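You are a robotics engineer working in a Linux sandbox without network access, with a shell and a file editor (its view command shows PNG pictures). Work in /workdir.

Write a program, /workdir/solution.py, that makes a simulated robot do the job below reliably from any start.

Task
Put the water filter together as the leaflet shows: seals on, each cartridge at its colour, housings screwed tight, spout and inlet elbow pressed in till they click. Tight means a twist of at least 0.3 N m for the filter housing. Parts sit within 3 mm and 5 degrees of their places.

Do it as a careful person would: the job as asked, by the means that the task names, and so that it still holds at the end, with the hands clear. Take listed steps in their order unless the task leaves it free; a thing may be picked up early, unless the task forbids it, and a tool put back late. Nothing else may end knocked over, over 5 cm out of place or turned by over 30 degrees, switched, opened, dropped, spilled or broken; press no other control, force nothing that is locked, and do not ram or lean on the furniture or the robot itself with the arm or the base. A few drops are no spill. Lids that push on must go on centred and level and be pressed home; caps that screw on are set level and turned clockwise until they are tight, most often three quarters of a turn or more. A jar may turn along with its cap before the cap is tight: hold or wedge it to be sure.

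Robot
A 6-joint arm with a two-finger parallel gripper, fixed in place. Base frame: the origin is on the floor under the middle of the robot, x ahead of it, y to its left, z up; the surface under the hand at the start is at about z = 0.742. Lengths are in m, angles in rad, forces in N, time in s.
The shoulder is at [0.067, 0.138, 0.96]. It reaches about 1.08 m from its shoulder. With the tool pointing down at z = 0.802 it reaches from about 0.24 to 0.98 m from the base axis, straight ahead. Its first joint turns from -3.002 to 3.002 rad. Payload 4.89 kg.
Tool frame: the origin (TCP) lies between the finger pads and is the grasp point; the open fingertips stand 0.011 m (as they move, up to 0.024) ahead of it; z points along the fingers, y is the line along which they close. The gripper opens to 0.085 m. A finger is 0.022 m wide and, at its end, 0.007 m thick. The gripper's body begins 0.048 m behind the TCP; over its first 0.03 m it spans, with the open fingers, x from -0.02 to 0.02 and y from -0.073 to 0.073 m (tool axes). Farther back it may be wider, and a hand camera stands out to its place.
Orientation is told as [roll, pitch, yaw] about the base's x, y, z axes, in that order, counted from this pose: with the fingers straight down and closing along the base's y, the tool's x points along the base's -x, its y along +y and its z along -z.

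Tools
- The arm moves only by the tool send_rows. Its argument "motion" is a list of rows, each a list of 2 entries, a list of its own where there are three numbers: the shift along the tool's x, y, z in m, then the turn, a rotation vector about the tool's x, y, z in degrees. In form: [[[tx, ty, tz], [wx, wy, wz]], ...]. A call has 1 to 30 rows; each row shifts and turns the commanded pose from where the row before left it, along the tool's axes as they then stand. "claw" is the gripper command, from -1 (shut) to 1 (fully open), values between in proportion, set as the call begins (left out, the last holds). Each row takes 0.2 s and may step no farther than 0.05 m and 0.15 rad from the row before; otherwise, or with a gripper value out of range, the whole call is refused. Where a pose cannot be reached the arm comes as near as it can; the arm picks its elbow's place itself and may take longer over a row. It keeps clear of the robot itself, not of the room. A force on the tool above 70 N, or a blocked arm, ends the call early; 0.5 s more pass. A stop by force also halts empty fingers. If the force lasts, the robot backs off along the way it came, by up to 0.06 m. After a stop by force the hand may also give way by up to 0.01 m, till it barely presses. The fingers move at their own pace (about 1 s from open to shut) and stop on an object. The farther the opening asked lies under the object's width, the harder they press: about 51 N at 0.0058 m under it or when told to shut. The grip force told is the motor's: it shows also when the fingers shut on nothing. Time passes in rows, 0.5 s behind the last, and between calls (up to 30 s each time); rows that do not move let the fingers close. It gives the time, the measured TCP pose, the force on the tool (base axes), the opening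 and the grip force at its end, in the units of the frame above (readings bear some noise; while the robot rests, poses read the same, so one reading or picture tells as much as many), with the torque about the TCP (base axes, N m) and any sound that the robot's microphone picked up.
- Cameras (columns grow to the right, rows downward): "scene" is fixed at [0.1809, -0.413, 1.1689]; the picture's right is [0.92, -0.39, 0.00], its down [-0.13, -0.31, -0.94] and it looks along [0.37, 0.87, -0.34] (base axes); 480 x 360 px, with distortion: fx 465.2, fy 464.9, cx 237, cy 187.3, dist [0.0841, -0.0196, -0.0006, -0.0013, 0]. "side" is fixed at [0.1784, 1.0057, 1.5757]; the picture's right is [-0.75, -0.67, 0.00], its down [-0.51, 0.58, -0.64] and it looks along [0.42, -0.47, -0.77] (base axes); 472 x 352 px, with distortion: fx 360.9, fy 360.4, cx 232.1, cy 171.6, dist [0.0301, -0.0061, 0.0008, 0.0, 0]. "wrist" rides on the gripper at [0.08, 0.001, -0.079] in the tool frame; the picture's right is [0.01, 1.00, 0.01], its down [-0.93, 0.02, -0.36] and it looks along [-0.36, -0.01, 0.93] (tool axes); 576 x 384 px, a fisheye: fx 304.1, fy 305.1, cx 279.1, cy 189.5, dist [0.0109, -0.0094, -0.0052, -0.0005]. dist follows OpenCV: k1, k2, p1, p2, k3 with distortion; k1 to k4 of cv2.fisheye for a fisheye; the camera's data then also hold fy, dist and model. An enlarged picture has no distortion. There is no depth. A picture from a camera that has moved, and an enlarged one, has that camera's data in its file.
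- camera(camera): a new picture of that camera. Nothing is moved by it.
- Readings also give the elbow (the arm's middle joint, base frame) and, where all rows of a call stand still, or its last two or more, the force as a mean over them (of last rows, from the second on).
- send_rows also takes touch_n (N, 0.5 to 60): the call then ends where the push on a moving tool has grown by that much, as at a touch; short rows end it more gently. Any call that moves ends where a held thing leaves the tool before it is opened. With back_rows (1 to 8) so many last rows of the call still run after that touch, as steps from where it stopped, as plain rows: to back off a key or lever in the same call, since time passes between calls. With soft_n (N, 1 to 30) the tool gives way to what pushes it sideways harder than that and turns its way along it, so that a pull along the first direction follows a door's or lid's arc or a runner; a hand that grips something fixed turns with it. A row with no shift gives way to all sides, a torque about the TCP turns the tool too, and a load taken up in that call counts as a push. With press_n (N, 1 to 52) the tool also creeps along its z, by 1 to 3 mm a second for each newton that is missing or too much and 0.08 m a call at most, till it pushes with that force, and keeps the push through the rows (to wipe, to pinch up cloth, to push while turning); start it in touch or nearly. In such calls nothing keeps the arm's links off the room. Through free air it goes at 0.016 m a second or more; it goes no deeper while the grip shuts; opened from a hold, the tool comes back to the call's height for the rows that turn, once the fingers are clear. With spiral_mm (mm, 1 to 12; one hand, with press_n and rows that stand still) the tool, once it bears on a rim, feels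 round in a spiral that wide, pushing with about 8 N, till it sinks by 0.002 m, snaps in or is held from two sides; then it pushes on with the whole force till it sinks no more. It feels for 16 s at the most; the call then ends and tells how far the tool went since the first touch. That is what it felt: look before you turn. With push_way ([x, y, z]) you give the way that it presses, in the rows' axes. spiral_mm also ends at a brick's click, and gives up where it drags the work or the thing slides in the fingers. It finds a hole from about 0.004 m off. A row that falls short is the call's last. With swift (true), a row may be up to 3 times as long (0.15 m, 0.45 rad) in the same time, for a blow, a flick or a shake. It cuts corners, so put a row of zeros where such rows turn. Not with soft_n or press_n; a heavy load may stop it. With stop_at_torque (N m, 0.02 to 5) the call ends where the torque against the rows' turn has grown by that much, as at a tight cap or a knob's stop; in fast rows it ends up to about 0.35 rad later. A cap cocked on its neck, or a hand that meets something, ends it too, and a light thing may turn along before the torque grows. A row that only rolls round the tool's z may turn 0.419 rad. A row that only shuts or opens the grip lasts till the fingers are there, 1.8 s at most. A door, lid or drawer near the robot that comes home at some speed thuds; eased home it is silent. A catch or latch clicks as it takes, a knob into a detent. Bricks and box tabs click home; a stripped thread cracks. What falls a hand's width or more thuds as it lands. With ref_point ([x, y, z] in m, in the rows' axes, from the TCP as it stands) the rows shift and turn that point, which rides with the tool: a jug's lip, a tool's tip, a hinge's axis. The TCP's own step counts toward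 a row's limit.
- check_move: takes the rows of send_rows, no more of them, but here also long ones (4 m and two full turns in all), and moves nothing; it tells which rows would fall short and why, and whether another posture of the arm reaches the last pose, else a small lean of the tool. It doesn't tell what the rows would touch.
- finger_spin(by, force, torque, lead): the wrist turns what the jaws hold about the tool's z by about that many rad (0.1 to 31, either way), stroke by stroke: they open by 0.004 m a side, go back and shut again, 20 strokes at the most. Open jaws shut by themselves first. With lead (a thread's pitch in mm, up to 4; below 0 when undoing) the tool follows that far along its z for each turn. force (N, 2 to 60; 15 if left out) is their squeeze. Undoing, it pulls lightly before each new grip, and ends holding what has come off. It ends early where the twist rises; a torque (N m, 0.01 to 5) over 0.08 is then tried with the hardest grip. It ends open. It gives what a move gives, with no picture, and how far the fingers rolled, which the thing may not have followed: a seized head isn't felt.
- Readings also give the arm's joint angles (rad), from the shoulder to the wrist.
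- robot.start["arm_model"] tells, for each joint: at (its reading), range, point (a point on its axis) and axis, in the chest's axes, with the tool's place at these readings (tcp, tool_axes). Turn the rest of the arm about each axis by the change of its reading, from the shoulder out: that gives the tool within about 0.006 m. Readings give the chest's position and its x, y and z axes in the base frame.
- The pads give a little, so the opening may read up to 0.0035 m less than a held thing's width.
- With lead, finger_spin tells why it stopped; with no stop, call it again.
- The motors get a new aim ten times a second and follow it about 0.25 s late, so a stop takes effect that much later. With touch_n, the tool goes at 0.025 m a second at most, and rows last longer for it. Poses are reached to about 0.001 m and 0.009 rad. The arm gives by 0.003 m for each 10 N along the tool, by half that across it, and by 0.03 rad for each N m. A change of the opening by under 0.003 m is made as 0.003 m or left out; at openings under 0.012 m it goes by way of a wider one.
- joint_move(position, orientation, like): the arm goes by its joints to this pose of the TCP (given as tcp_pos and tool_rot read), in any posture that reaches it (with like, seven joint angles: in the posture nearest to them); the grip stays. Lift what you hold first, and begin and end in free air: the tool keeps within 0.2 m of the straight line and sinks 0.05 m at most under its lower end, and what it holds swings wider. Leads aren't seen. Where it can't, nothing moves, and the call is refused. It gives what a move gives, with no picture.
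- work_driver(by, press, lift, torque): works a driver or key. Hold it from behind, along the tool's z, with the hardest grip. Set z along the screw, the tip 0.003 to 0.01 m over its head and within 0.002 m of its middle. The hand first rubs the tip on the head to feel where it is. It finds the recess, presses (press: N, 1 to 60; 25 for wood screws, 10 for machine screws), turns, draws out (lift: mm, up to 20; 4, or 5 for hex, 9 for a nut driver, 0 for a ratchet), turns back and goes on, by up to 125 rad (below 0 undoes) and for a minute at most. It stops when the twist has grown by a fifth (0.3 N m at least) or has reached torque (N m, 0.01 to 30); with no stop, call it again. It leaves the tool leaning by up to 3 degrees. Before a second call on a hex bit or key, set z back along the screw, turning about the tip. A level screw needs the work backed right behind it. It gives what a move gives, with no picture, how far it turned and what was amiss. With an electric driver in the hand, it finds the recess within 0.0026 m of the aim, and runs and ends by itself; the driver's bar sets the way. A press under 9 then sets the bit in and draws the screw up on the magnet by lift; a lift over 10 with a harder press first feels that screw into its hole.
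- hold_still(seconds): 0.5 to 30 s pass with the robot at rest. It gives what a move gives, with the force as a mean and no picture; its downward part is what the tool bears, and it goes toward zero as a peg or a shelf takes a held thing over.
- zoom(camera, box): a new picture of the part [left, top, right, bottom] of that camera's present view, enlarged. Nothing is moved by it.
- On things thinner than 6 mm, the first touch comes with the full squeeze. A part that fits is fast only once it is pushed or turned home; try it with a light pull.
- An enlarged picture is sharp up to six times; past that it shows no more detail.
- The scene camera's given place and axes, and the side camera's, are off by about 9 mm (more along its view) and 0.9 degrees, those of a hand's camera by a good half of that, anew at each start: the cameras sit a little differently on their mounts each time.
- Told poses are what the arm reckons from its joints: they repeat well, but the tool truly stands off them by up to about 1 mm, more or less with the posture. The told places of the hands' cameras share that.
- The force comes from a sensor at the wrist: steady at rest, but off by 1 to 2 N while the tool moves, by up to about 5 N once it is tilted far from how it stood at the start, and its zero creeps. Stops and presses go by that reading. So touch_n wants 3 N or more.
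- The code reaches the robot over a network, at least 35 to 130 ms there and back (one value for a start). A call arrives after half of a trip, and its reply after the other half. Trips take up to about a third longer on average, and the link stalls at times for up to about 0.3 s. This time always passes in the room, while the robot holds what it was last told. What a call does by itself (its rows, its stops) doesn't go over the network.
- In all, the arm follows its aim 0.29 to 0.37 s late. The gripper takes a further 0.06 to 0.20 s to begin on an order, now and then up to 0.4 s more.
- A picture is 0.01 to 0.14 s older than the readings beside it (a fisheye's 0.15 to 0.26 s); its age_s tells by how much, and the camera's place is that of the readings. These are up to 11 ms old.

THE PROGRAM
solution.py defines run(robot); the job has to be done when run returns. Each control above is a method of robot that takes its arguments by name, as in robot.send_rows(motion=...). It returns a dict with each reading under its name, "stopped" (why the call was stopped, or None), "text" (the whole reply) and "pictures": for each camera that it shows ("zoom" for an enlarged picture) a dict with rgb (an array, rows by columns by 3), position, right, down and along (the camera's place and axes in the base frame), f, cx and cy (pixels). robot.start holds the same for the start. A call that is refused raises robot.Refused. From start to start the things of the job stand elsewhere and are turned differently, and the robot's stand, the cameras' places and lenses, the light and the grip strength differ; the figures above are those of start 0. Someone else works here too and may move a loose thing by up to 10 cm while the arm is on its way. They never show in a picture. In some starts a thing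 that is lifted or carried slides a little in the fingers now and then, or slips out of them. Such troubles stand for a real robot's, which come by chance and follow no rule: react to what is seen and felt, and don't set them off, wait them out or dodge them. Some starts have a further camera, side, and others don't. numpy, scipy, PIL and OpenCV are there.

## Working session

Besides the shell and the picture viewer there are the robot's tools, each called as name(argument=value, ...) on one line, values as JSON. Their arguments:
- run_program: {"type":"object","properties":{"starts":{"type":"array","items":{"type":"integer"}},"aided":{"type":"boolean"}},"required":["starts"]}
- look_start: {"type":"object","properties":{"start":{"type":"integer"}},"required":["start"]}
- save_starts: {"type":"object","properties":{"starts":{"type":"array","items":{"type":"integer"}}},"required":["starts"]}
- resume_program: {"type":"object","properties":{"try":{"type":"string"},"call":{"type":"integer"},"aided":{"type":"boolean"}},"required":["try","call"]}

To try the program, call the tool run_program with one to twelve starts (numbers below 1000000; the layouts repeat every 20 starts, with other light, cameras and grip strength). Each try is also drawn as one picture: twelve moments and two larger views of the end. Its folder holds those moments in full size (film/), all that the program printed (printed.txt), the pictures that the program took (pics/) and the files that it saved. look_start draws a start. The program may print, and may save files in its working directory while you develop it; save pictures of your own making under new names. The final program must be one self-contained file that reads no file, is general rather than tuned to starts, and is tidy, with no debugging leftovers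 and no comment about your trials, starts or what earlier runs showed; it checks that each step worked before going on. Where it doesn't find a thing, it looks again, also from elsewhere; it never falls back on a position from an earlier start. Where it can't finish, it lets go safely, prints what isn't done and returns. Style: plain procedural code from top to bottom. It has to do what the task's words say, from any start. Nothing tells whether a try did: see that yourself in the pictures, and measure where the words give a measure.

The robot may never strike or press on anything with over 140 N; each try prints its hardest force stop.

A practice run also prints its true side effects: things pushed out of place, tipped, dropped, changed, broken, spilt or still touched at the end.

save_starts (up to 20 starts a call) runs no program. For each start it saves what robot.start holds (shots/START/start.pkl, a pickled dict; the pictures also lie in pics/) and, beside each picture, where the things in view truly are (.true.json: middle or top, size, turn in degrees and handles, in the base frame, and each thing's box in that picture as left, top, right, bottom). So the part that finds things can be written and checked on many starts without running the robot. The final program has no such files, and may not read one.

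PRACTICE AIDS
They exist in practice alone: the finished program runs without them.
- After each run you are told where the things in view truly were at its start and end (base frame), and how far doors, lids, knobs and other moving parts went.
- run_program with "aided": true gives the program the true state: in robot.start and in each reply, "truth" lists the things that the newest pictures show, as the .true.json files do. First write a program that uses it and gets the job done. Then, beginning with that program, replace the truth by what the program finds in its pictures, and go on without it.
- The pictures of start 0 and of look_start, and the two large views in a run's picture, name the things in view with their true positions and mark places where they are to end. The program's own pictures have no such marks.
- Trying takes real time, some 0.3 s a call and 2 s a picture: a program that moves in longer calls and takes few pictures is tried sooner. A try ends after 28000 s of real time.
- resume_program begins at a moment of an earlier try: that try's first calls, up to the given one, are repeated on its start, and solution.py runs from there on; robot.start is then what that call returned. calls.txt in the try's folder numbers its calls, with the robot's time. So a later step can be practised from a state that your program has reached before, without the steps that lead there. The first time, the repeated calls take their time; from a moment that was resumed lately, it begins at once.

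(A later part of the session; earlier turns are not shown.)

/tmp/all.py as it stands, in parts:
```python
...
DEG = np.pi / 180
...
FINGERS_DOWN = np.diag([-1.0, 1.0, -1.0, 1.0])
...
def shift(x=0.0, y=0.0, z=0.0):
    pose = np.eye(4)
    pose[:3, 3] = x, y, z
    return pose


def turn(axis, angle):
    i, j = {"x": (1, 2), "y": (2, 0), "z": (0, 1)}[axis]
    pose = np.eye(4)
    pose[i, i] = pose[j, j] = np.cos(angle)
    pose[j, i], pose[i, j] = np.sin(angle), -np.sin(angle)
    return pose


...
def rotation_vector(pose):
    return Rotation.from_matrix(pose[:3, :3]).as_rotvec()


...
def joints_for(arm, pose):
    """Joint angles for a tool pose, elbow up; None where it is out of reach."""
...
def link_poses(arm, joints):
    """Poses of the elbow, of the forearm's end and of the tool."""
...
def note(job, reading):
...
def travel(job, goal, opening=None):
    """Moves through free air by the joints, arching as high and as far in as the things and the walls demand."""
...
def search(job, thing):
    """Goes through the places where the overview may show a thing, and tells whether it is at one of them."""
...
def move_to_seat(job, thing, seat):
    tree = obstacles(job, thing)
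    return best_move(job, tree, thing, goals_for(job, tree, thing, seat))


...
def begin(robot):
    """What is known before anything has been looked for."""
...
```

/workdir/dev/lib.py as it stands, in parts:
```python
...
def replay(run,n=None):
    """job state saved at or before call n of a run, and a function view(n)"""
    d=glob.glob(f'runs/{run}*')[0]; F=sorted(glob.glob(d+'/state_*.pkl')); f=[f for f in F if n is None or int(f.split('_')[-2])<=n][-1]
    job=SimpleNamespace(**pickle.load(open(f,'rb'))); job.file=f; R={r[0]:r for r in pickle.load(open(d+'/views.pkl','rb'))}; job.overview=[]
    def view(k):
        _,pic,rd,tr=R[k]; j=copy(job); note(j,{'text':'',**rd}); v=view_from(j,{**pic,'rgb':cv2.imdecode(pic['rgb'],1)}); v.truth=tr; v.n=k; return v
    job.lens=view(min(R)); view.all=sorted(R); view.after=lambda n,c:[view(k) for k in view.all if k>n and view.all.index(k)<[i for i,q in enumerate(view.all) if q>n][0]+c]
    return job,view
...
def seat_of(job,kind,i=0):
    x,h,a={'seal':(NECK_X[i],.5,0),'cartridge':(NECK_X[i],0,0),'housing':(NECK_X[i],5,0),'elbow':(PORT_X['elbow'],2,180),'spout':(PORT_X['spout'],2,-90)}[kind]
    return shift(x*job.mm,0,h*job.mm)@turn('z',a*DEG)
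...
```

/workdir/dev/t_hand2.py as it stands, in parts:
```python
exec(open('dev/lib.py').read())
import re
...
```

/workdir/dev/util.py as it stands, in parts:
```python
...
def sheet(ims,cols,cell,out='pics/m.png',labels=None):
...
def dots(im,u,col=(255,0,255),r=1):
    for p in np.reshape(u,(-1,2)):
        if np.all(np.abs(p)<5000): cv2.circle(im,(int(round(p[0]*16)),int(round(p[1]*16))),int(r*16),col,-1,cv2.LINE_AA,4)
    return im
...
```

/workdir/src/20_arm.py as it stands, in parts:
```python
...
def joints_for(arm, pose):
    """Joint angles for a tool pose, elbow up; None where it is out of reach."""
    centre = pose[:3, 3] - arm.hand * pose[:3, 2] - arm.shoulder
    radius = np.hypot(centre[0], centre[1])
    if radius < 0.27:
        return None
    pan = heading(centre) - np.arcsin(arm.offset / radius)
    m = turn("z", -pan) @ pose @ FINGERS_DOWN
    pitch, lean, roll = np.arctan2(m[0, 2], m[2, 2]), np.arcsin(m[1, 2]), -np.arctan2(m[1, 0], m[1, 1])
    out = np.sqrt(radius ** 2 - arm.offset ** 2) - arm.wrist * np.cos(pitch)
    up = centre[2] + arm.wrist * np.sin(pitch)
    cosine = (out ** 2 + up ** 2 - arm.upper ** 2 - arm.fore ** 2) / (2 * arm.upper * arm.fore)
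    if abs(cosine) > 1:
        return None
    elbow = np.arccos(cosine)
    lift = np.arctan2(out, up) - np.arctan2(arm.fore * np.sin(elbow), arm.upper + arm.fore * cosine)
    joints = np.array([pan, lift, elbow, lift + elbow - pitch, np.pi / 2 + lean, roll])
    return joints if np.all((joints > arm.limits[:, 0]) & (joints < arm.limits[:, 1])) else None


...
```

```bash
cd /workdir; cat src/40_find.py src/32_room.py
```

```text
# ---------------------------------------------------------------- knowing where everything is

SIGHT = {"seal": 0.055, "cartridge": 0.08, "housing": 0.09, "elbow": 0.06, "spout": 0.11, "holder": 0.08, "base": 0.19}
ENOUGH = {"seal": 0.8, "cartridge": 0.75, "housing": 0.62, "elbow": 0.75, "spout": 0.6, "holder": 0.5, "base": 0.55}


def name_of(thing):
    return f"{thing.colour or ''} {thing.kind}".strip()


def believe(job, thing, guess):
    """Takes a guess for a thing's place; what is on the base goes along with it."""
    thing.pose, thing.support = guess.pose, guess.support
    if thing is job.base:
        for part in job.things:
            if part.seat is not None:
                part.pose = None if thing.pose is None else thing.pose @ part.seat


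def calibrate(job, guess, views, enough):
    """Fits the base, and by it the kit's size, the table's height and how the camera sits; tells whether it fits."""
    trials = []
    for change in [np.eye(4)] + look_alikes(job, "base"):
        trial, base = copy(job), posed(guess, guess.pose @ change)
        for reach in (10, 5, 1):
            base = fit(trial, base, views, reach=reach, calibrate=True)
        trials.append((base.support - 10 * norm(trial.bracket[:3, 3]), trial, base))
        if trials[-1][0] > 0.8:
            break
    _, trial, base = max(trials, key=lambda entry: entry[0])
    if base.support < enough or abs(trial.mm / MM - 1) > 0.15:
        return False
    job.mm, job.bracket, job.table = trial.mm, trial.bracket, base.pose[2, 3] - PLATE_HEIGHT * trial.mm
    believe(job, job.base, base)
    return True


def find_base(job):
    for reach in (0.48, 0.8):
        job.overview = tour(job, reach)
        tint = np.vstack([view.tint[::3, ::3].reshape(-1, 3) for view in job.overview])
        job.white = np.median(tint[tint[:, 2] > np.percentile(tint[:, 2], 97)], 0)
        for guess, views in candidates(job, job.base, job.overview, 12)[:4]:
            if calibrate(job, guess, views, 0.62):
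                return
    raise RuntimeError("the base is nowhere to be seen")


def study_base(job):
    """Finds the base, measures it from many sides and gives the colours of its labels, from IN to OUT."""
    for _ in range(3):
        find_base(job)
        map_leaflet(job, job.overview)
        views = []
        for i in range(8):
            point = on_part(job, job.base.pose, ((-80, 80)[i % 2], 0, 0))
            go_and_look(job, point, views, (0.22, 0.22, 0.36)[i % 3], spin=True)
            views.append(close_view(job, point, 0.11))
        if calibrate(job, job.base, views, 0.75):
            labels = np.array([lattice(LABEL[0] + [x + 3, 3, 0], LABEL[2] + [x - 3, -3, 0], 1.5) for x in NECK_X])
            seen = np.concatenate([sampled(view.tint, project(job, view, on_part(job, job.base.pose, labels)))
                                   for view in views], 1)
            tint = np.array([np.median(label[label.any(1)], 0) for label in seen]) - job.white
            return min(permutations(COLOURS), key=lambda colours: norm(tint - [PAINTS[c][0] for c in colours]))
    raise RuntimeError("the base cannot be measured")


def standing_guesses(job, thing):
    """The poses of a fitting that stands in a holder or in its port."""
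    if thing.kind not in PORT_X:
        return []
    sockets = [holder.pose @ shift(z=16 * job.mm) for holder in others(job) if holder.kind == "holder"]
    return [posed(thing, socket @ turn("z", angle * DEG))
            for socket in sockets if socket[2, 2] > 0.9 for angle in range(0, 360, 20)]


def guesses_in(job, thing, views, tries, centre=None, reach=np.inf):
    """Polished guesses of where the views show a thing, the likeliest first."""
    found = candidates(job, thing, views, tries, centre, reach)
    standing = []
    for guess in standing_guesses(job, thing):
        if centre is None or norm((guess.pose[:3, 3] - centre)[:2]) < reach:
            best = views_of(job, guess.pose[:3, 3], views)
            standing.append((fit(job, guess, best, (1, 1, 1, 0.01, 0.01, 0.3), guess.pose), best))
    standing = sorted(standing, key=lambda entry: -entry[0].support)[:1]
    for guess, best in [entry for entry in standing if entry[0].support > ENOUGH[thing.kind] + 0.1] + found:
        if has_room(job, guess):
            guess = polished(job, guess, best)
            if has_room(job, guess):
                yield guess


def look_at(job, point, radius, count):
    """Close views of a point from several sides."""
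    views = []
    for _ in range(count):
        go_and_look(job, point, views)
        views.append(close_view(job, point, radius))
    return views


def measure(job, thing):
    """Looks closely where a thing is believed to be, and tells whether it is there."""
    for _ in range(2):
        middle, radius = middle_of(job, thing), SIGHT[thing.kind]
        views = look_at(job, middle, radius, 2 + (thing.kind in PORT_X))
        best = polished(job, fit(job, thing, views), views)
        if best.support < ENOUGH[thing.kind] + 0.1:
            best = max([best, *islice(guesses_in(job, thing, views, 4, middle, 1.3 * radius), 2)],
                       key=lambda guess: guess.support)
        if best.support < ENOUGH[thing.kind] - 0.2:
            break
        believe(job, thing, best)
        if best.support > ENOUGH[thing.kind] and norm(middle_of(job, thing) - middle) < 0.4 * radius:
            return True
    return False


def search(job, thing):
    """Goes through the places where the overview may show a thing, and tells whether it is at one of them."""
    for guess in islice(guesses_in(job, thing, job.overview, 12), 4):
        believe(job, thing, guess)
        if measure(job, thing):
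            return True
    believe(job, thing, posed(thing, None))
    return False


def locate(job, thing):
    """Measures where a thing is now, going over the table again if it is not where it was."""
    if thing.pose is not None and measure(job, thing):
        return
    believe(job, thing, posed(thing, None))
    for reach in (0.48, 0.8):
        job.overview = tour(job, reach)
        if search(job, thing):
            return
    raise RuntimeError(f"the {name_of(thing)} is nowhere to be seen")


def locate_base(job):
    """Measures the base again by its two ends, and looks for it if it is not about where it was."""
    if job.base.pose is not None:
        views = []
        for point in on_part(job, job.base.pose, [(-90, -35, 0), (90, -35, 0)]):
            go_and_look(job, point, views)
            views.append(close_view(job, point, 0.095))
        seen = fit(job, job.base, views, reach=8)
        if seen.support > ENOUGH["base"]:
            believe(job, job.base, seen)
            return
    if job.load is None:
        locate(job, job.base)
    elif not measure(job, job.base):
        raise RuntimeError("the base is not where it was")


def survey(job):
    """Finds the loose things in the overview, and looks closer at those that it shows poorly."""
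    for _, alike in groupby(job.things[1:], name_of):
        alike = list(alike)
        for thing, guess in zip(alike, guesses_in(job, new_thing(alike[0].kind, alike[0].colour), job.overview,
                                                  12 if alike[0].kind == "spout" else 4 + 2 * len(alike))):
            believe(job, thing, guess)
    map_rack(job, job.overview)
    for thing in job.things[1:]:
        doubtful = thing.support < 0.6 or thing.kind in PORT_X
        if thing.pose is None or doubtful and not measure(job, thing):
            search(job, thing)


def check_neighbours(job, *ignored):
    """Takes a wide view, and looks for the loose things that it does not show where they were."""
    view = wide_view(job)
    for thing in others(job, job.base, *ignored):
        points = on_part(job, thing.pose, SKINS[thing.kind][::10])
        in_sight = sampled(showing(job, view, thing), project(job, view, points)).mean() > 0.9
        if thing.seat is None and in_sight and fit(job, thing, [view], (2, 2, 1, 0.02, 0.02, 0.05)).support < 0.35:
            with suppress(RuntimeError):
                locate(job, thing)


# ---------------------------------------------------------------- the table and the room

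CELL = 0.004
GROUND = np.stack(np.meshgrid(np.arange(-0.5, 1.4, CELL), np.arange(-1.4, 1.4, CELL)), -1)


def from_above(job, views, images, height):
    """The images laid onto the level plane at this height: one layer for each, NaN where it sees nothing."""
    plane = np.dstack([GROUND, np.full(GROUND.shape[:2], job.table + height)])
    layers = np.full((len(views), *GROUND.shape[:2]), np.nan, np.float32)
    for layer, view, image in zip(layers, views, images):
        steep = norm(GROUND - view.told[:2, 3], axis=2) < 1.5 * (view.told[2, 3] - job.table)
        places = project(job, view, plane[steep])
        seen = sampled(unhidden(job, view, margin=5), places) > 0.99
        layer[steep] = np.where(seen, sampled(image, places), np.nan)
    return layers


def average(layers):
    return np.nansum(layers, 0) / np.maximum(np.isfinite(layers).sum(0), 1)


def is_table(job, view):
    return (norm(view.off_table / [0.08, 0.08, 0.3], axis=2) < 1) & (tints(view.rgb)[..., 0] < job.table_tint[0] + 0.13)


def blobs(mask, least=1):
    """The connected patches of a mask, the largest first."""
    _, labels, stats, _ = cv2.connectedComponentsWithStats(mask.astype(np.uint8))
    return [labels == i + 1 for i in np.argsort(-stats[1:, 4]) if stats[i + 1, 4] >= least]


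def within(sides, points, margin=0.0):
    return (points[..., :2] @ sides[:, :2].T < sides[:, 2] - margin).all(-1)


def over_table(job, view):
    """Mask of the picture that has the table top behind it, and neither the leaflet nor the room."""
    cells = GROUND[::2, ::2][within(job.table_edges, GROUND[::2, ::2], 0.008)]
    cells = np.c_[cells, np.full(len(cells), job.table)]
    cells = cells[cKDTree(job.leaflet).query(cells, distance_upper_bound=0.009)[0] > 0.009]
    square = np.array([[-1, -1, 0], [1, -1, 0], [1, 1, 0], [-1, 1, 0]]) * CELL
    mask = np.zeros(view.rgb.shape[:2], np.uint8)
    for tile in project(job, view, cells[:, None] + square).astype(np.int32):
        cv2.fillConvexPoly(mask, tile, 1)
    return mask


def map_walls(job, views):
    """Bounds the hand's room by the robot's foot and the table seen so far: walls may stand just beyond it."""
    bare = average(from_above(job, views, [is_table(job, view) for view in views], 0)) > 0.5
    top = np.any(blobs(ndimage.binary_opening(bare, iterations=5), 1200) + [bare & False], 0)
    foot = job.arm.shoulder[:2] + 0.35 * spokes([0, 0, 1], 12)[:, :2]
    job.walls = ConvexHull(np.vstack([GROUND[top], foot])).equations * [1, 1, -1]
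    job.table_edges = ConvexHull(GROUND[top]).equations * [1, 1, -1] if top.any() else job.walls


def map_leaflet(job, views):
    """Points on the leaflet: the large pale board that leans back from its front edge."""
    paper = average(from_above(job, views, [painted(job, view, "white", "grey", "black") for view in views], 0)) > 0.6
    paper &= within(job.table_edges, GROUND)
    paper &= (abs((GROUND - job.base.pose[:2, 3]) @ job.base.pose[:2, :2]) > [0.2, 0.075]).any(2)
    disc = cv2.getStructuringElement(cv2.MORPH_ELLIPSE, (19, 19))
    paper = cv2.morphologyEx(ndimage.binary_fill_holes(paper).astype(np.uint8), cv2.MORPH_OPEN, disc)
    for patch in blobs(paper, 1200)[:1]:
        cells = GROUND[patch]
        frames = [turn("z", heading(cells.mean(0)) + angle * DEG) for angle in range(-70, 71)]
        spans = [cells @ frame[:2, :2] for frame in frames]
        best = np.argmax([(span[:, 0] < span[:, 0].min() + 0.012).sum() for span in spans])
        front, left = spans[best].min(0)
        left, right = np.percentile(spans[best][spans[best][:, 0] < front + 0.06, 1], (0, 100))
        wedge = lattice((front, left, 0), (front + 0.2, right, 0.28), 0.01)
        job.leaflet = apply(above(frames[best], job.table), wedge[wedge[:, 2] < 1.45 * (wedge[:, 0] - front) + 0.012])


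def map_rack(job, views):
    """Points on the seals' rack: a wooden strip with two rails along its middle."""
    wood = average(from_above(job, views, [painted(job, view, "wood", "red") for view in views], 0.01)) > 0.5
    wood &= within(job.table_edges, GROUND, 0.02)
    for holder in others(job):
        if holder.kind == "holder":
            wood &= (abs((GROUND - holder.pose[:2, 3]) @ holder.pose[:2, :2]) > 52 * job.mm).any(2)
    for patch in blobs(ndimage.binary_opening(wood, iterations=2), 400)[:1]:
        centre, size, angle = cv2.minAreaRect(GROUND[patch].astype(np.float32))
        pose = shift(*centre, job.table) @ turn("z", (angle + 90 * (size[1] > size[0])) * DEG)
        half_length = max(size) / 2 / job.mm
        job.rack = on_part(job, pose, np.vstack([lattice((-half_length, -36, 8), (half_length, 36, 8), 3.5),
                                                 lattice((-half_length, -14, 15), (half_length, 14, 15), 3.5)]))


def tour(job, reach):
    """Wide views from above the table, as far as reach from the middle of the work."""
    stations = [shift(*job.arm.shoulder[:2], job.table + 0.34) @ turn("z", pan * DEG) @ shift(radius) @ FINGERS_DOWN
                for radius, step in ((0.42, 27), (0.75, 18)) for pan in range(-108, 109, step)]
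    stations = [pose for pose in stations if norm(pose[:2, 3] - job.middle) < reach]
    slide(job, above(job.tool, np.clip(job.table + 0.3 - job.tool[2, 3], 0, 0.06)))
    views = [wide_view(job)]
    hand = hand_balls(job, FULL_OPENING)
    while True:
        map_walls(job, job.overview + views)
        tree = obstacles(job)
        safe = [pose for pose in stations if clearance(job, tree, pose, hand) > 0.019]
        if not safe:
            return views
        nearest = min(safe, key=lambda pose: norm(pose[:3, 3] - job.tool[:3, 3]))
        stations = [pose for pose in stations if pose is not nearest]
        travel(job, nearest)
        pause(job)
        views.append(wide_view(job))
```

```bash
cd /workdir; cat > /tmp/a.py <<'E'
exec(open('dev/lib.py').read())
job,view=replay('024_start127',378); print(job.file,job.joints,joints_for(job.arm,job.tool)); print(np.round(inv(job.tool)@link_poses(job.arm,job.joints)[2],4))
job,view=replay('024_start127',376); print(job.file,job.joints)
th=[t for t in job.things if t.kind=='housing'][0]; job.mishaps=0
m=move_to_seat(job,th,seat_of(job,'housing',0)); tool=th.pose@m[1].pose@shift(z=-.05); print(joints_for(job.arm,tool))
def follow(job,route,o):
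    for i,(a,b) in enumerate(zip([job.tool]+route,route)):
        s=inv(a)@b
        if 26<i<34: print(i,np.round(b[:3,3],3),'%.3f %.3f'%(norm(s[:3,3]),norm(rotation_vector(s))),joints_for(job.arm,b))
    print(len(route))
travel(job,tool,m[1].opening)
E
python /tmp/a.py; sed -n '374,380p' runs/024_start127/calls.txt
```

```text
runs/024_start127/state_0378_mishap.pkl [-1.941  0.26   1.768  1.993  1.182 -2.274] [-1.94058557  0.25986878  1.76864268  1.99320819  1.18101127 -2.27318962]
[[ 1.e+00  5.e-04  1.e-03  5.e-04]
 [-5.e-04  1.e+00  3.e-04  0.e+00]
 [-1.e-03 -3.e-04  1.e+00 -3.e-04]
 [ 0.e+00  0.e+00  0.e+00  1.e+00]]
runs/024_start127/state_0376_take.pkl [-1.939  0.257  1.742  1.936  1.19  -2.468]
[-1.94282473  0.61254485  2.37586665  3.60006207  1.04255181  2.51848537]
27 [ 0.096 -0.592  0.89 ] 0.003 0.133 [-1.94186222  0.32363582  2.21575007  2.98125684  1.07965797  1.26360826]
28 [ 0.098 -0.59   0.889] 0.003 0.133 [-1.94196987  0.32614203  2.23356811  3.0205696   1.07550794  1.40395636]
29 [ 0.1   -0.587  0.888] 0.003 0.132 [-1.94207752  0.32864825  2.25138614  3.05988236  1.07135791  1.54430446]
30 [ 0.102 -0.584  0.888] 0.003 0.132 [-1.94218517  0.33115446  2.26920417  3.09919511  1.06720788  1.68465255]
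31 [ 0.104 -0.581  0.887] 0.004 0.132 [-1.94229282  0.33366068  2.28702221  3.13850787  1.06305785  1.82500065]
32 [ 0.106 -0.578  0.887] 0.004 0.132 [-1.94240047  0.33616689  2.30484024  3.17782063  1.05890781  1.96534875]
33 [ 0.108 -0.575  0.887] 0.004 0.132 [-1.94250811  0.3386731   2.32265827  3.21713339  1.05475778  2.10569685]
41
374 658.7 s hold_still
375 658.7 s zoom
376 659.7 s camera
377 661.3 s send_rows
378 661.4 s camera
```

```bash
cd /workdir; cat > solution.py <<'E'
import os
def run(robot):
    print(repr(robot.start["stopped"])); print(robot.start["text"][:900]); print(os.getcwd(), os.path.exists('/workdir/runs/024_start127/views.pkl'))
E
```

```text
(no output)
```

resume_program(try="024_start127", call=377, aided=true)

```text
start 127: the program ran to its end; ended at 661 s after 0 calls; force stops 0; side effects: none; picture: runs/026_start127/film.png
truly, at the start (base frame, m): filter base middle [0.329, -0.528, 0.765], turned -119.0 degrees; housing seal middle [0.487, -0.801, 0.757], turned -172.0 degrees; white filter cartridge middle [0.693, -0.651, 0.783], turned -51.0 degrees; housing seal middle [0.407, -0.813, 0.757], turned -172.0 degrees; blue filter cartridge middle [0.606, -0.589, 0.783], turned 6.0 degrees; housing seal middle [0.326, -0.824, 0.757], turned -172.0 degrees; black filter cartridge middle [0.555, -0.496, 0.783], turned 20.0 degrees; filter housing middle [0.142, -0.624, 0.764], turned -92.0 degrees; filter housing middle [0.005, -0.5, 0.764], turned 149.0 degrees; filter housing middle [0.086, -0.784, 0.764], turned 146.0 degrees; filter spout middle [0.227, -0.821, 0.755], turned -16.0 degrees; inlet elbow middle [0.519, -0.667, 0.746], turned 44.0 degrees
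truly, at the end (base frame, m): filter base middle [0.329, -0.528, 0.765], turned -119.0 degrees; housing seal middle [0.29, -0.597, 0.774], turned 178.0 degrees; white filter cartridge middle [0.367, -0.459, 0.816], turned -44.0 degrees; housing seal middle [0.329, -0.529, 0.774], turned -176.0 degrees; blue filter cartridge middle [0.329, -0.528, 0.816], turned 67.0 degrees; housing seal middle [0.367, -0.46, 0.774], turned -151.0 degrees; black filter cartridge middle [0.291, -0.597, 0.816], turned 20.0 degrees; filter housing middle [0.142, -0.624, 0.764], turned -92.0 degrees; filter housing middle [0.005, -0.5, 0.764], turned 149.0 degrees; filter housing middle [0.086, -0.784, 0.764], turned 146.0 degrees; filter spout middle [0.227, -0.821, 0.755], turned -16.0 degrees; inlet elbow middle [0.519, -0.667, 0.746], turned 44.0 degrees; spout holder middle [0.212, -0.793, 0.753], turned -168.0 degrees
None
clock: 661.3
tcp_pos: [0.0707, -0.5974, 0.9704]
tool_rot: [-0.232, -0.318, 0.363]
ft_force: [-1.1, 0.1, 0.0]
wrist_torque: [-0.02, -0.14, 0.01]
opening: 0.062
finger_force: 1.3
joint angles: [-1.941, 0.26, 0.0, 1.768, 1.993, 1.182, -2.274]
elbow: [0.027, -0.1041, 1.3709]
out of reach, approached as far as the arm can: row 2 (row 2: the arm would meet the robot's body; short by 0.003 m and 0.07 rad)
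joints allow a turn about the tool's z of: [0.0, -0.698]
chest position: [-0.0, -0.0001, 0.96]
chest axes: [[1.0, 0.0, 0.0], [0.0, 1.0, 0.0001], [0.0, -0.0001, 1.0]]
/workdir/runs/026_start127 True
```

```bash
cd /workdir; cat src/*.py > solution.py; cat >> solution.py <<'E'
def run(robot):
    st=robot.start; print([k for k in st if k not in ('text',)])
    r=robot.camera(camera='scene'); print(r['pictures']['scene']['position'])
    def chk(tag,rows): print(tag,robot.check_move(motion=rows)['text'][:330].replace('\n',' | '))
    chk('roll',[[[0,0,0],[0,0,10]]]*12)
    job=SimpleNamespace(clicked=False); note(job,st); R=job.tool[:3,:3].T
    for d in ((0,0,.05),(0,0,-.05),(.05,0,0),(-.05,0,0),(0,.05,0),(0,-.05,0)):
        chk(d,[[(R@d).tolist(),[0,0,0]],[[0,0,0],[0,0,60]]])
    for a in ((10,0,0),(-10,0,0),(0,10,0),(0,-10,0)):
        chk(a,[[[0,0,0],(R@a).tolist()],[[0,0,0],[0,0,60]]])
E
```

```text
(no output)
```

resume_program(try="024_start127", call=377)

```text
start 127: the program ran to its end; ended at 662 s after 12 calls; force stops 0; side effects: none; picture: runs/027_start127/film.png
truly, at the start (base frame, m): filter base middle [0.329, -0.528, 0.765], turned -119.0 degrees; housing seal middle [0.487, -0.801, 0.757], turned -172.0 degrees; white filter cartridge middle [0.693, -0.651, 0.783], turned -51.0 degrees; housing seal middle [0.407, -0.813, 0.757], turned -172.0 degrees; blue filter cartridge middle [0.606, -0.589, 0.783], turned 6.0 degrees; housing seal middle [0.326, -0.824, 0.757], turned -172.0 degrees; black filter cartridge middle [0.555, -0.496, 0.783], turned 20.0 degrees; filter housing middle [0.142, -0.624, 0.764], turned -92.0 degrees; filter housing middle [0.005, -0.5, 0.764], turned 149.0 degrees; filter housing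 middle [0.086, -0.784, 0.764], turned 146.0 degrees; filter spout middle [0.227, -0.821, 0.755], turned -16.0 degrees; inlet elbow middle [0.519, -0.667, 0.746], turned 44.0 degrees
truly, at the end (base frame, m): filter base middle [0.329, -0.528, 0.765], turned -119.0 degrees; housing seal middle [0.29, -0.597, 0.774], turned 178.0 degrees; white filter cartridge middle [0.367, -0.459, 0.816], turned -44.0 degrees; housing seal middle [0.329, -0.529, 0.774], turned -176.0 degrees; blue filter cartridge middle [0.329, -0.528, 0.816], turned 67.0 degrees; housing seal middle [0.367, -0.46, 0.774], turned -151.0 degrees; black filter cartridge middle [0.291, -0.597, 0.816], turned 20.0 degrees; filter housing middle [0.142, -0.624, 0.764], turned -92.0 degrees; filter housing middle [0.005, -0.5, 0.764], turned 149.0 degrees; filter housing middle [0.086, -0.784, 0.764], turned 146.0 degrees; filter spout middle [0.227, -0.821, 0.755], turned -16.0 degrees; inlet elbow middle [0.519, -0.667, 0.746], turned 44.0 degrees; spout holder middle [0.212, -0.793, 0.753], turned -168.0 degrees
['stopped', 'clock', 'tcp_pos', 'tool_rot', 'ft_force', 'wrist_torque', 'opening', 'finger_force', 'joint angles', 'elbow', 'out of reach, approached as far as the arm can', "joints allow a turn about the tool's z of", 'chest position', 'chest axes', 'pictures', 'arm_model']
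[-0.4605 -0.5138  1.2126]
roll every row is in reach
(0, 0, 0.05) every row is in reach
(0, 0, -0.05) would fall short: row 1, 2 (row 1: the arm would meet the robot's body; short by 0.05 m and 0.0 rad; no clear posture reaches the last pose from here; it does with the tool turned by [-0.175, 0.175, -0.087] rad about the base axes)
(0.05, 0, 0) every row is in reach
(-0.05, 0, 0) would fall short: row 1, 2 (row 1: the arm would meet the robot's body; short by 0.05 m and 0.0 rad; no clear posture reaches the last pose from here; it does with the tool turned by [-0.175, 0.175, -0.087] rad about the base axes)
(0, 0.05, 0) every row is in reach
(0, -0.05, 0) would fall short: row 1, 2 (row 1: the arm would meet the robot's body; short by 0.05 m and 0.0 rad; no clear posture reaches the last pose from here; it does with the tool turned by [-0.175, 0.175, -0.087] rad about the base axes)
(10, 0, 0) would fall short: row 1, 2 (row 1: the arm would meet the robot's body; short by 0.0 m and 0.175 rad; no clear posture reaches the last pose from here; it does with the tool turned by [-0.175, 0.175, -0.052] rad about the base axes)
(-10, 0, 0) every row is in reach
(0, 10, 0) every row is in reach
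(0, -10, 0) would fall short: row 1, 2 (row 1: the arm would meet the robot's body; short by 0.0 m and 0.175 rad; no clear posture reaches the last pose from here; it does with the tool turned by [-0.157, 0.175, -0.122] rad about the base axes)
```

```bash
cd /workdir; ls runs/027_start127/film runs/027_start127/pics; ls shots | tr '\n' ' '; python - <<'E'
import pickle,glob,numpy as np
for s in range(20):
    st=pickle.load(open(f'shots/{s}/start.pkl','rb')); print(s,st['tcp_pos'],[(k,np.round(p['position'],2)) for k,p in st['pictures'].items() if k!='wrist'])
E
```

```text
runs/027_start127/film:
00_660s.png
01_660s.png
02_660s.png
03_661s.png
04_661s.png
05_661s.png
06_661s.png
07_661s.png
08_661s.png
09_662s.png
10_662s.png
11_662s.png

runs/027_start127/pics:
420_scene.json
420_scene.png
0 1 10 1008 11 12 13 14 15 16 17 18 19 2 20 21 28 3 4 5 6 7 8 9 0 [0.5498, 0.1084, 1.0527] [('scene', array([ 0.18, -0.41,  1.17])), ('side', array([0.18, 1.01, 1.58]))]
1 [0.4654, 0.2248, 1.0853] [('scene', array([-0.15, -0.7 ,  1.39])), ('side', array([ 0.49, -0.46,  1.56]))]
2 [0.5466, 0.1271, 1.005] [('scene', array([ 0.24, -0.84,  1.21])), ('side', array([ 0.19, -0.64,  1.94]))]
3 [0.2316, 0.3692, 0.9968] [('scene', array([ 0.11, -1.06,  1.16])), ('side', array([ 0.3 , -0.44,  1.63]))]
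4 [0.5358, -0.0333, 1.0924] [('scene', array([ 0.27, -0.64,  1.17])), ('side', array([0.27, 0.55, 1.64]))]
5 [0.3608, -0.2607, 1.0499] [('scene', array([-0.42, -0.73,  1.15])), ('side', array([-0.44, -0.95,  1.71]))]
6 [0.5504, -0.1078, 1.0832] [('scene', array([ 0.12, -0.54,  1.18])), ('side', array([0.09, 0.52, 1.58]))]
7 [0.3981, -0.3283, 1.0559] [('scene', array([-0.76, -0.17,  1.24])), ('side', array([ 0.83, -0.04,  1.36]))]
8 [0.4891, 0.2355, 1.0215] [('scene', array([ 0.13, -0.68,  1.12])), ('side', array([-0.03, -0.67,  1.71]))]
9 [0.4101, -0.2371, 1.0177] [('scene', array([-0.35, -0.33,  1.09])), ('side', array([ 0.  , -0.55,  1.65]))]
10 [0.5278, 0.1894, 1.064] [('scene', array([-0.02, -0.47,  1.27])), ('side', array([0.06, 0.69, 1.67]))]
11 [0.5209, 0.2072, 1.0343] [('scene', array([ 0.05, -0.79,  1.22])), ('side', array([-0.53, -0.89,  1.9 ]))]
12 [0.5644, -0.0434, 0.9992] [('scene', array([ 0.19, -0.91,  1.34])), ('side', array([ 0.51, -0.62,  1.88]))]
13 [0.4462, 0.2477, 1.0002] [('scene', array([ 0.16, -0.43,  1.23])), ('side', array([ 0.8 , -0.29,  1.55]))]
14 [0.431, 0.2424, 1.0759] [('scene', array([ 0.31, -0.87,  1.13])), ('side', array([ 0.02, -0.68,  1.79]))]
15 [0.5661, -0.1257, 1.0023] [('scene', array([ 0.21, -0.72,  1.24])), ('side', array([ 0.81, -0.64,  1.54]))]
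16 [0.56, 0.003, 1.0528] [('scene', array([ 0.15, -0.7 ,  1.07])), ('side', array([ 0.47, -0.57,  1.57]))]
17 [0.406, 0.287, 1.0427] [('scene', array([ 0.01, -0.52,  1.23])), ('side', array([-0.25, -1.01,  1.81]))]
18 [0.5387, -0.21, 1.0361] [('scene', array([ 0.11, -0.71,  1.24])), ('side', array([ 0.67, -0.72,  1.56]))]
19 [0.6097, -0.2098, 1.038] [('scene', array([ 0.27, -0.74,  1.24])), ('side', array([0.39, 0.53, 1.64]))]
```

View /workdir/runs/027_start127/film.png

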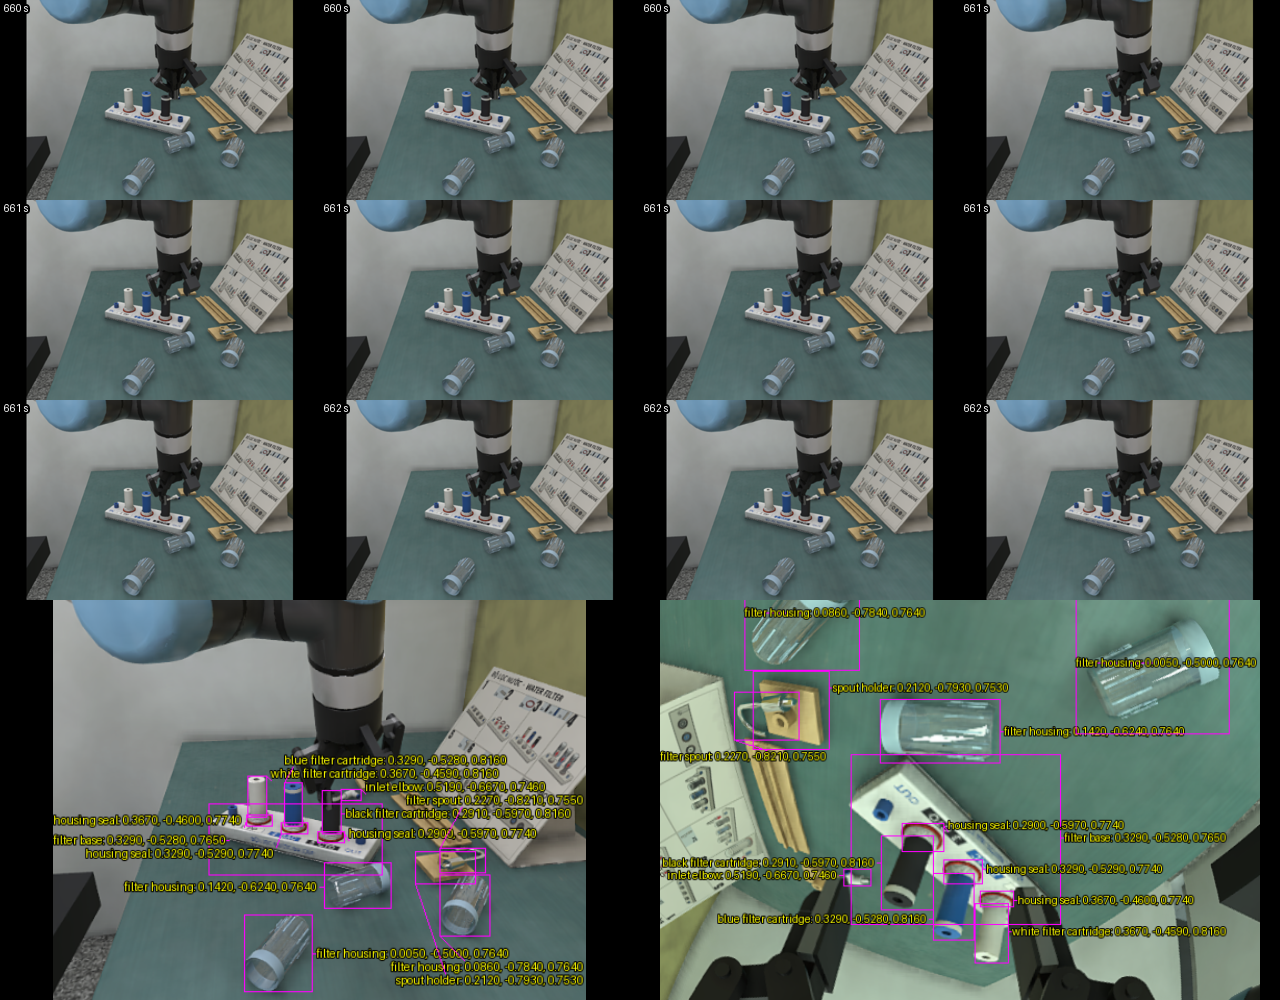

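```bash
cd /workdir; cat src/*.py > solution.py; cat >> solution.py <<'E'
import re,pickle
def run(robot):
    job=begin(robot); rng=np.random.default_rng(1); out=[]
    travel(job,shift(*job.arm.shoulder[:2],1.1)@turn('z',-.3)@shift(.45)@FINGERS_DOWN)
    while len(out)<260:
        pose=shift(*job.arm.shoulder[:2],rng.uniform(.76,1.15))@turn('z',rng.uniform(-2.4,1.9))@shift(rng.uniform(.2,.95))@turn('z',rng.uniform(0,6.3))@turn('y',rng.uniform(0,1.2))@turn('z',rng.uniform(0,6.3))@FINGERS_DOWN
        q=joints_for(job.arm,pose)
        if q is None: continue
        Q=np.linspace(job.joints,q,31); P=[link_poses(job.arm,x)[2] for x in Q]; S=[inv(a)@b for a,b in zip(P,P[1:])]
        t=robot.check_move(motion=[[s[:3,3].tolist(),(rotation_vector(s)/DEG).tolist()] for s in S])['text']
        out.append((Q,t))
    pickle.dump((out,job.arm,robot.start['pictures']['scene']['position']),open('rays.pkl','wb'))
E
sed -i 's/if radius < 0.27:/if radius < 0.17:/' solution.py
```

```text
(no output)
```

run_program(starts=[127,7,131], aided=true)

```text
start 127: the program ran to its end; ended at 16 s after 261 calls; force stops 0; side effects: none; picture: runs/028_start127/film.png
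truly, at the start (base frame, m): filter base middle [0.329, -0.528, 0.765], turned -119.0 degrees; housing seal middle [0.487, -0.801, 0.757], turned -172.0 degrees; white filter cartridge middle [0.693, -0.651, 0.783], turned -51.0 degrees; housing seal middle [0.407, -0.813, 0.757], turned -172.0 degrees; blue filter cartridge middle [0.606, -0.589, 0.783], turned 6.0 degrees; housing seal middle [0.326, -0.824, 0.757], turned -172.0 degrees; black filter cartridge middle [0.555, -0.496, 0.783], turned 20.0 degrees; filter housing middle [0.142, -0.624, 0.764], turned -92.0 degrees; filter housing middle [0.005, -0.5, 0.764], turned 149.0 degrees; filter housing middle [0.086, -0.784, 0.764], turned 146.0 degrees; filter spout middle [0.227, -0.821, 0.755], turned -16.0 degrees; inlet elbow middle [0.519, -0.667, 0.746], turned 44.0 degrees
truly, at the end (base frame, m): filter base middle [0.329, -0.528, 0.765], turned -119.0 degrees; housing seal middle [0.487, -0.801, 0.757], turned -172.0 degrees; white filter cartridge middle [0.693, -0.651, 0.783], turned -51.0 degrees; housing seal middle [0.407, -0.813, 0.757], turned -172.0 degrees; blue filter cartridge middle [0.606, -0.589, 0.783], turned 6.0 degrees; housing seal middle [0.326, -0.824, 0.757], turned -172.0 degrees; black filter cartridge middle [0.555, -0.496, 0.783], turned 20.0 degrees; filter housing middle [0.142, -0.624, 0.764], turned -92.0 degrees; filter housing middle [0.005, -0.5, 0.764], turned 149.0 degrees; filter housing middle [0.086, -0.784, 0.764], turned 146.0 degrees; filter spout middle [0.227, -0.821, 0.755], turned -16.0 degrees; inlet elbow middle [0.519, -0.667, 0.746], turned 44.0 degrees

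start 7: the program ran to its end; ended at 34 s after 261 calls; force stops 0; side effects: none; picture: runs/028_start7/film.png
truly, at the start (base frame, m): filter base middle [0.329, -0.528, 0.765], turned -119.0 degrees; housing seal middle [0.487, -0.801, 0.757], turned -172.0 degrees; white filter cartridge middle [0.693, -0.651, 0.783], turned -51.0 degrees; housing seal middle [0.407, -0.813, 0.757], turned -172.0 degrees; blue filter cartridge middle [0.606, -0.589, 0.783], turned 6.0 degrees; housing seal middle [0.326, -0.824, 0.757], turned -172.0 degrees; black filter cartridge middle [0.555, -0.496, 0.783], turned 20.0 degrees; filter housing middle [0.142, -0.624, 0.764], turned -92.0 degrees; filter housing middle [0.005, -0.5, 0.764], turned 149.0 degrees; filter housing middle [0.086, -0.784, 0.764], turned 146.0 degrees; filter spout middle [0.226, -0.822, 0.755], turned -16.0 degrees; inlet elbow middle [0.522, -0.668, 0.746], turned 41.0 degrees
truly, at the end (base frame, m): filter base middle [0.329, -0.528, 0.765], turned -119.0 degrees; housing seal middle [0.487, -0.801, 0.757], turned -172.0 degrees; white filter cartridge middle [0.693, -0.651, 0.783], turned -51.0 degrees; housing seal middle [0.407, -0.813, 0.757], turned -172.0 degrees; blue filter cartridge middle [0.606, -0.589, 0.783], turned 6.0 degrees; housing seal middle [0.326, -0.824, 0.757], turned -172.0 degrees; black filter cartridge middle [0.555, -0.496, 0.783], turned 20.0 degrees; filter housing middle [0.142, -0.624, 0.764], turned -92.0 degrees; filter housing middle [0.005, -0.5, 0.764], turned 149.0 degrees; filter housing middle [0.086, -0.784, 0.764], turned 146.0 degrees; filter spout middle [0.226, -0.822, 0.755], turned -16.0 degrees; inlet elbow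 middle [0.522, -0.668, 0.746], turned 41.0 degrees

start 131: the program ran to its end; ended at 21 s after 261 calls; force stops 0; side effects: none; picture: runs/028_start131/film.png
truly, at the start (base frame, m): filter base middle [0.436, -0.058, 0.77], turned -169.0 degrees; housing seal middle [0.733, -0.011, 0.761], turned -95.0 degrees; white filter cartridge middle [0.443, 0.119, 0.789], turned -22.0 degrees; housing seal middle [0.727, -0.08, 0.761], turned -95.0 degrees; blue filter cartridge middle [0.698, 0.25, 0.789], turned -103.0 degrees; housing seal middle [0.721, -0.149, 0.761], turned -95.0 degrees; black filter cartridge middle [0.595, 0.21, 0.789], turned -107.0 degrees; filter housing middle [0.493, -0.197, 0.769], turned 2.0 degrees; filter housing middle [0.537, -0.46, 0.769], turned 28.0 degrees; filter housing middle [0.604, -0.32, 0.793], turned -113.0 degrees; filter spout middle [0.717, -0.34, 0.756], turned -86.0 degrees; inlet elbow middle [0.672, 0.061, 0.75], turned 86.0 degrees; elbow holder middle [0.762, 0.117, 0.758], turned -82.0 degrees; seal holder middle [0.727, -0.08, 0.751], turned -95.0 degrees; spout holder middle [0.714, -0.261, 0.758], turned -86.0 degrees
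truly, at the end (base frame, m): filter base middle [0.436, -0.058, 0.77], turned -169.0 degrees; housing seal middle [0.733, -0.011, 0.761], turned -95.0 degrees; white filter cartridge middle [0.443, 0.119, 0.789], turned -22.0 degrees; housing seal middle [0.727, -0.08, 0.761], turned -95.0 degrees; blue filter cartridge middle [0.698, 0.25, 0.789], turned -103.0 degrees; housing seal middle [0.721, -0.149, 0.761], turned -95.0 degrees; black filter cartridge middle [0.595, 0.21, 0.789], turned -107.0 degrees; filter housing middle [0.493, -0.197, 0.769], turned 2.0 degrees; filter housing middle [0.537, -0.46, 0.769], turned 28.0 degrees; filter housing middle [0.604, -0.32, 0.793], turned -113.0 degrees; filter spout middle [0.717, -0.34, 0.756], turned -86.0 degrees; inlet elbow middle [0.672, 0.061, 0.75], turned 86.0 degrees; seal holder middle [0.727, -0.08, 0.751], turned -95.0 degrees; spout holder middle [0.714, -0.261, 0.758], turned -86.0 degrees
```

```bash
cd /workdir; cat > dev/t_rays.py <<'E'
exec(open('dev/lib.py').read())
import re,collections
import matplotlib; matplotlib.use('Agg'); import matplotlib.pyplot as plt
E
python dev/t_rays.py 2>&1 | tail -1; cat > dev/t_rays.py <<'E'
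exec(open('dev/lib.py').read())
import re,collections
ims=[]
for s in (127,7,131):
    out,arm,cam=pickle.load(open(f'runs/028_start{s}/rays.pkl','rb')); C=collections.Counter(); B=[];F=[]
    for Q,t in out:
        m=re.search(r'\(row (\d+): ([^;]*)',t); n=int(m.group(1)) if m else 31; C[m.group(2) if m else 'ok']+=1
        F+=list(Q[:n]); 
        if m and 'body' in m.group(2): B.append(Q[n])
        elif m: print('   ',m.group(2),np.round(Q[n],2)) if s==127 and C[m.group(2)]<14 else 0
    print(s,cam,arm.shoulder,C)
    for f in (lambda q:(250+90*q[0],250-150*q[1]),lambda q:(250-300*link_poses(arm,q)[1][1,3],350-300*link_poses(arm,q)[1][0,3]),lambda q:(250-300*link_poses(arm,q)[2][1,3],350-300*link_poses(arm,q)[2][0,3])):
        im=np.full((500,500,3),255,np.uint8); dots(im,np.array([f(q) for q in F]),(0,160,0),1); dots(im,np.array([f(q) for q in B]),(255,0,0),3); ims.append(im)
sheet(ims,3,450)
E
python dev/t_rays.py
```

```text
ModuleNotFoundError: No module named 'matplotlib'
127 [-0.4605 -0.5138  1.2126] [0.06 0.   0.96] Counter({'ok': 218, "the arm would meet the robot's body": 42})
7 [-0.7585 -0.1724  1.2382] [5.990e-02 2.000e-04 9.601e-01] Counter({'ok': 217, "the arm would meet the robot's body": 43})
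131 [ 0.0772 -0.7923  1.2626] [ 6.0e-02 -1.0e-04  9.6e-01] Counter({'ok': 218, "the arm would meet the robot's body": 42})
```

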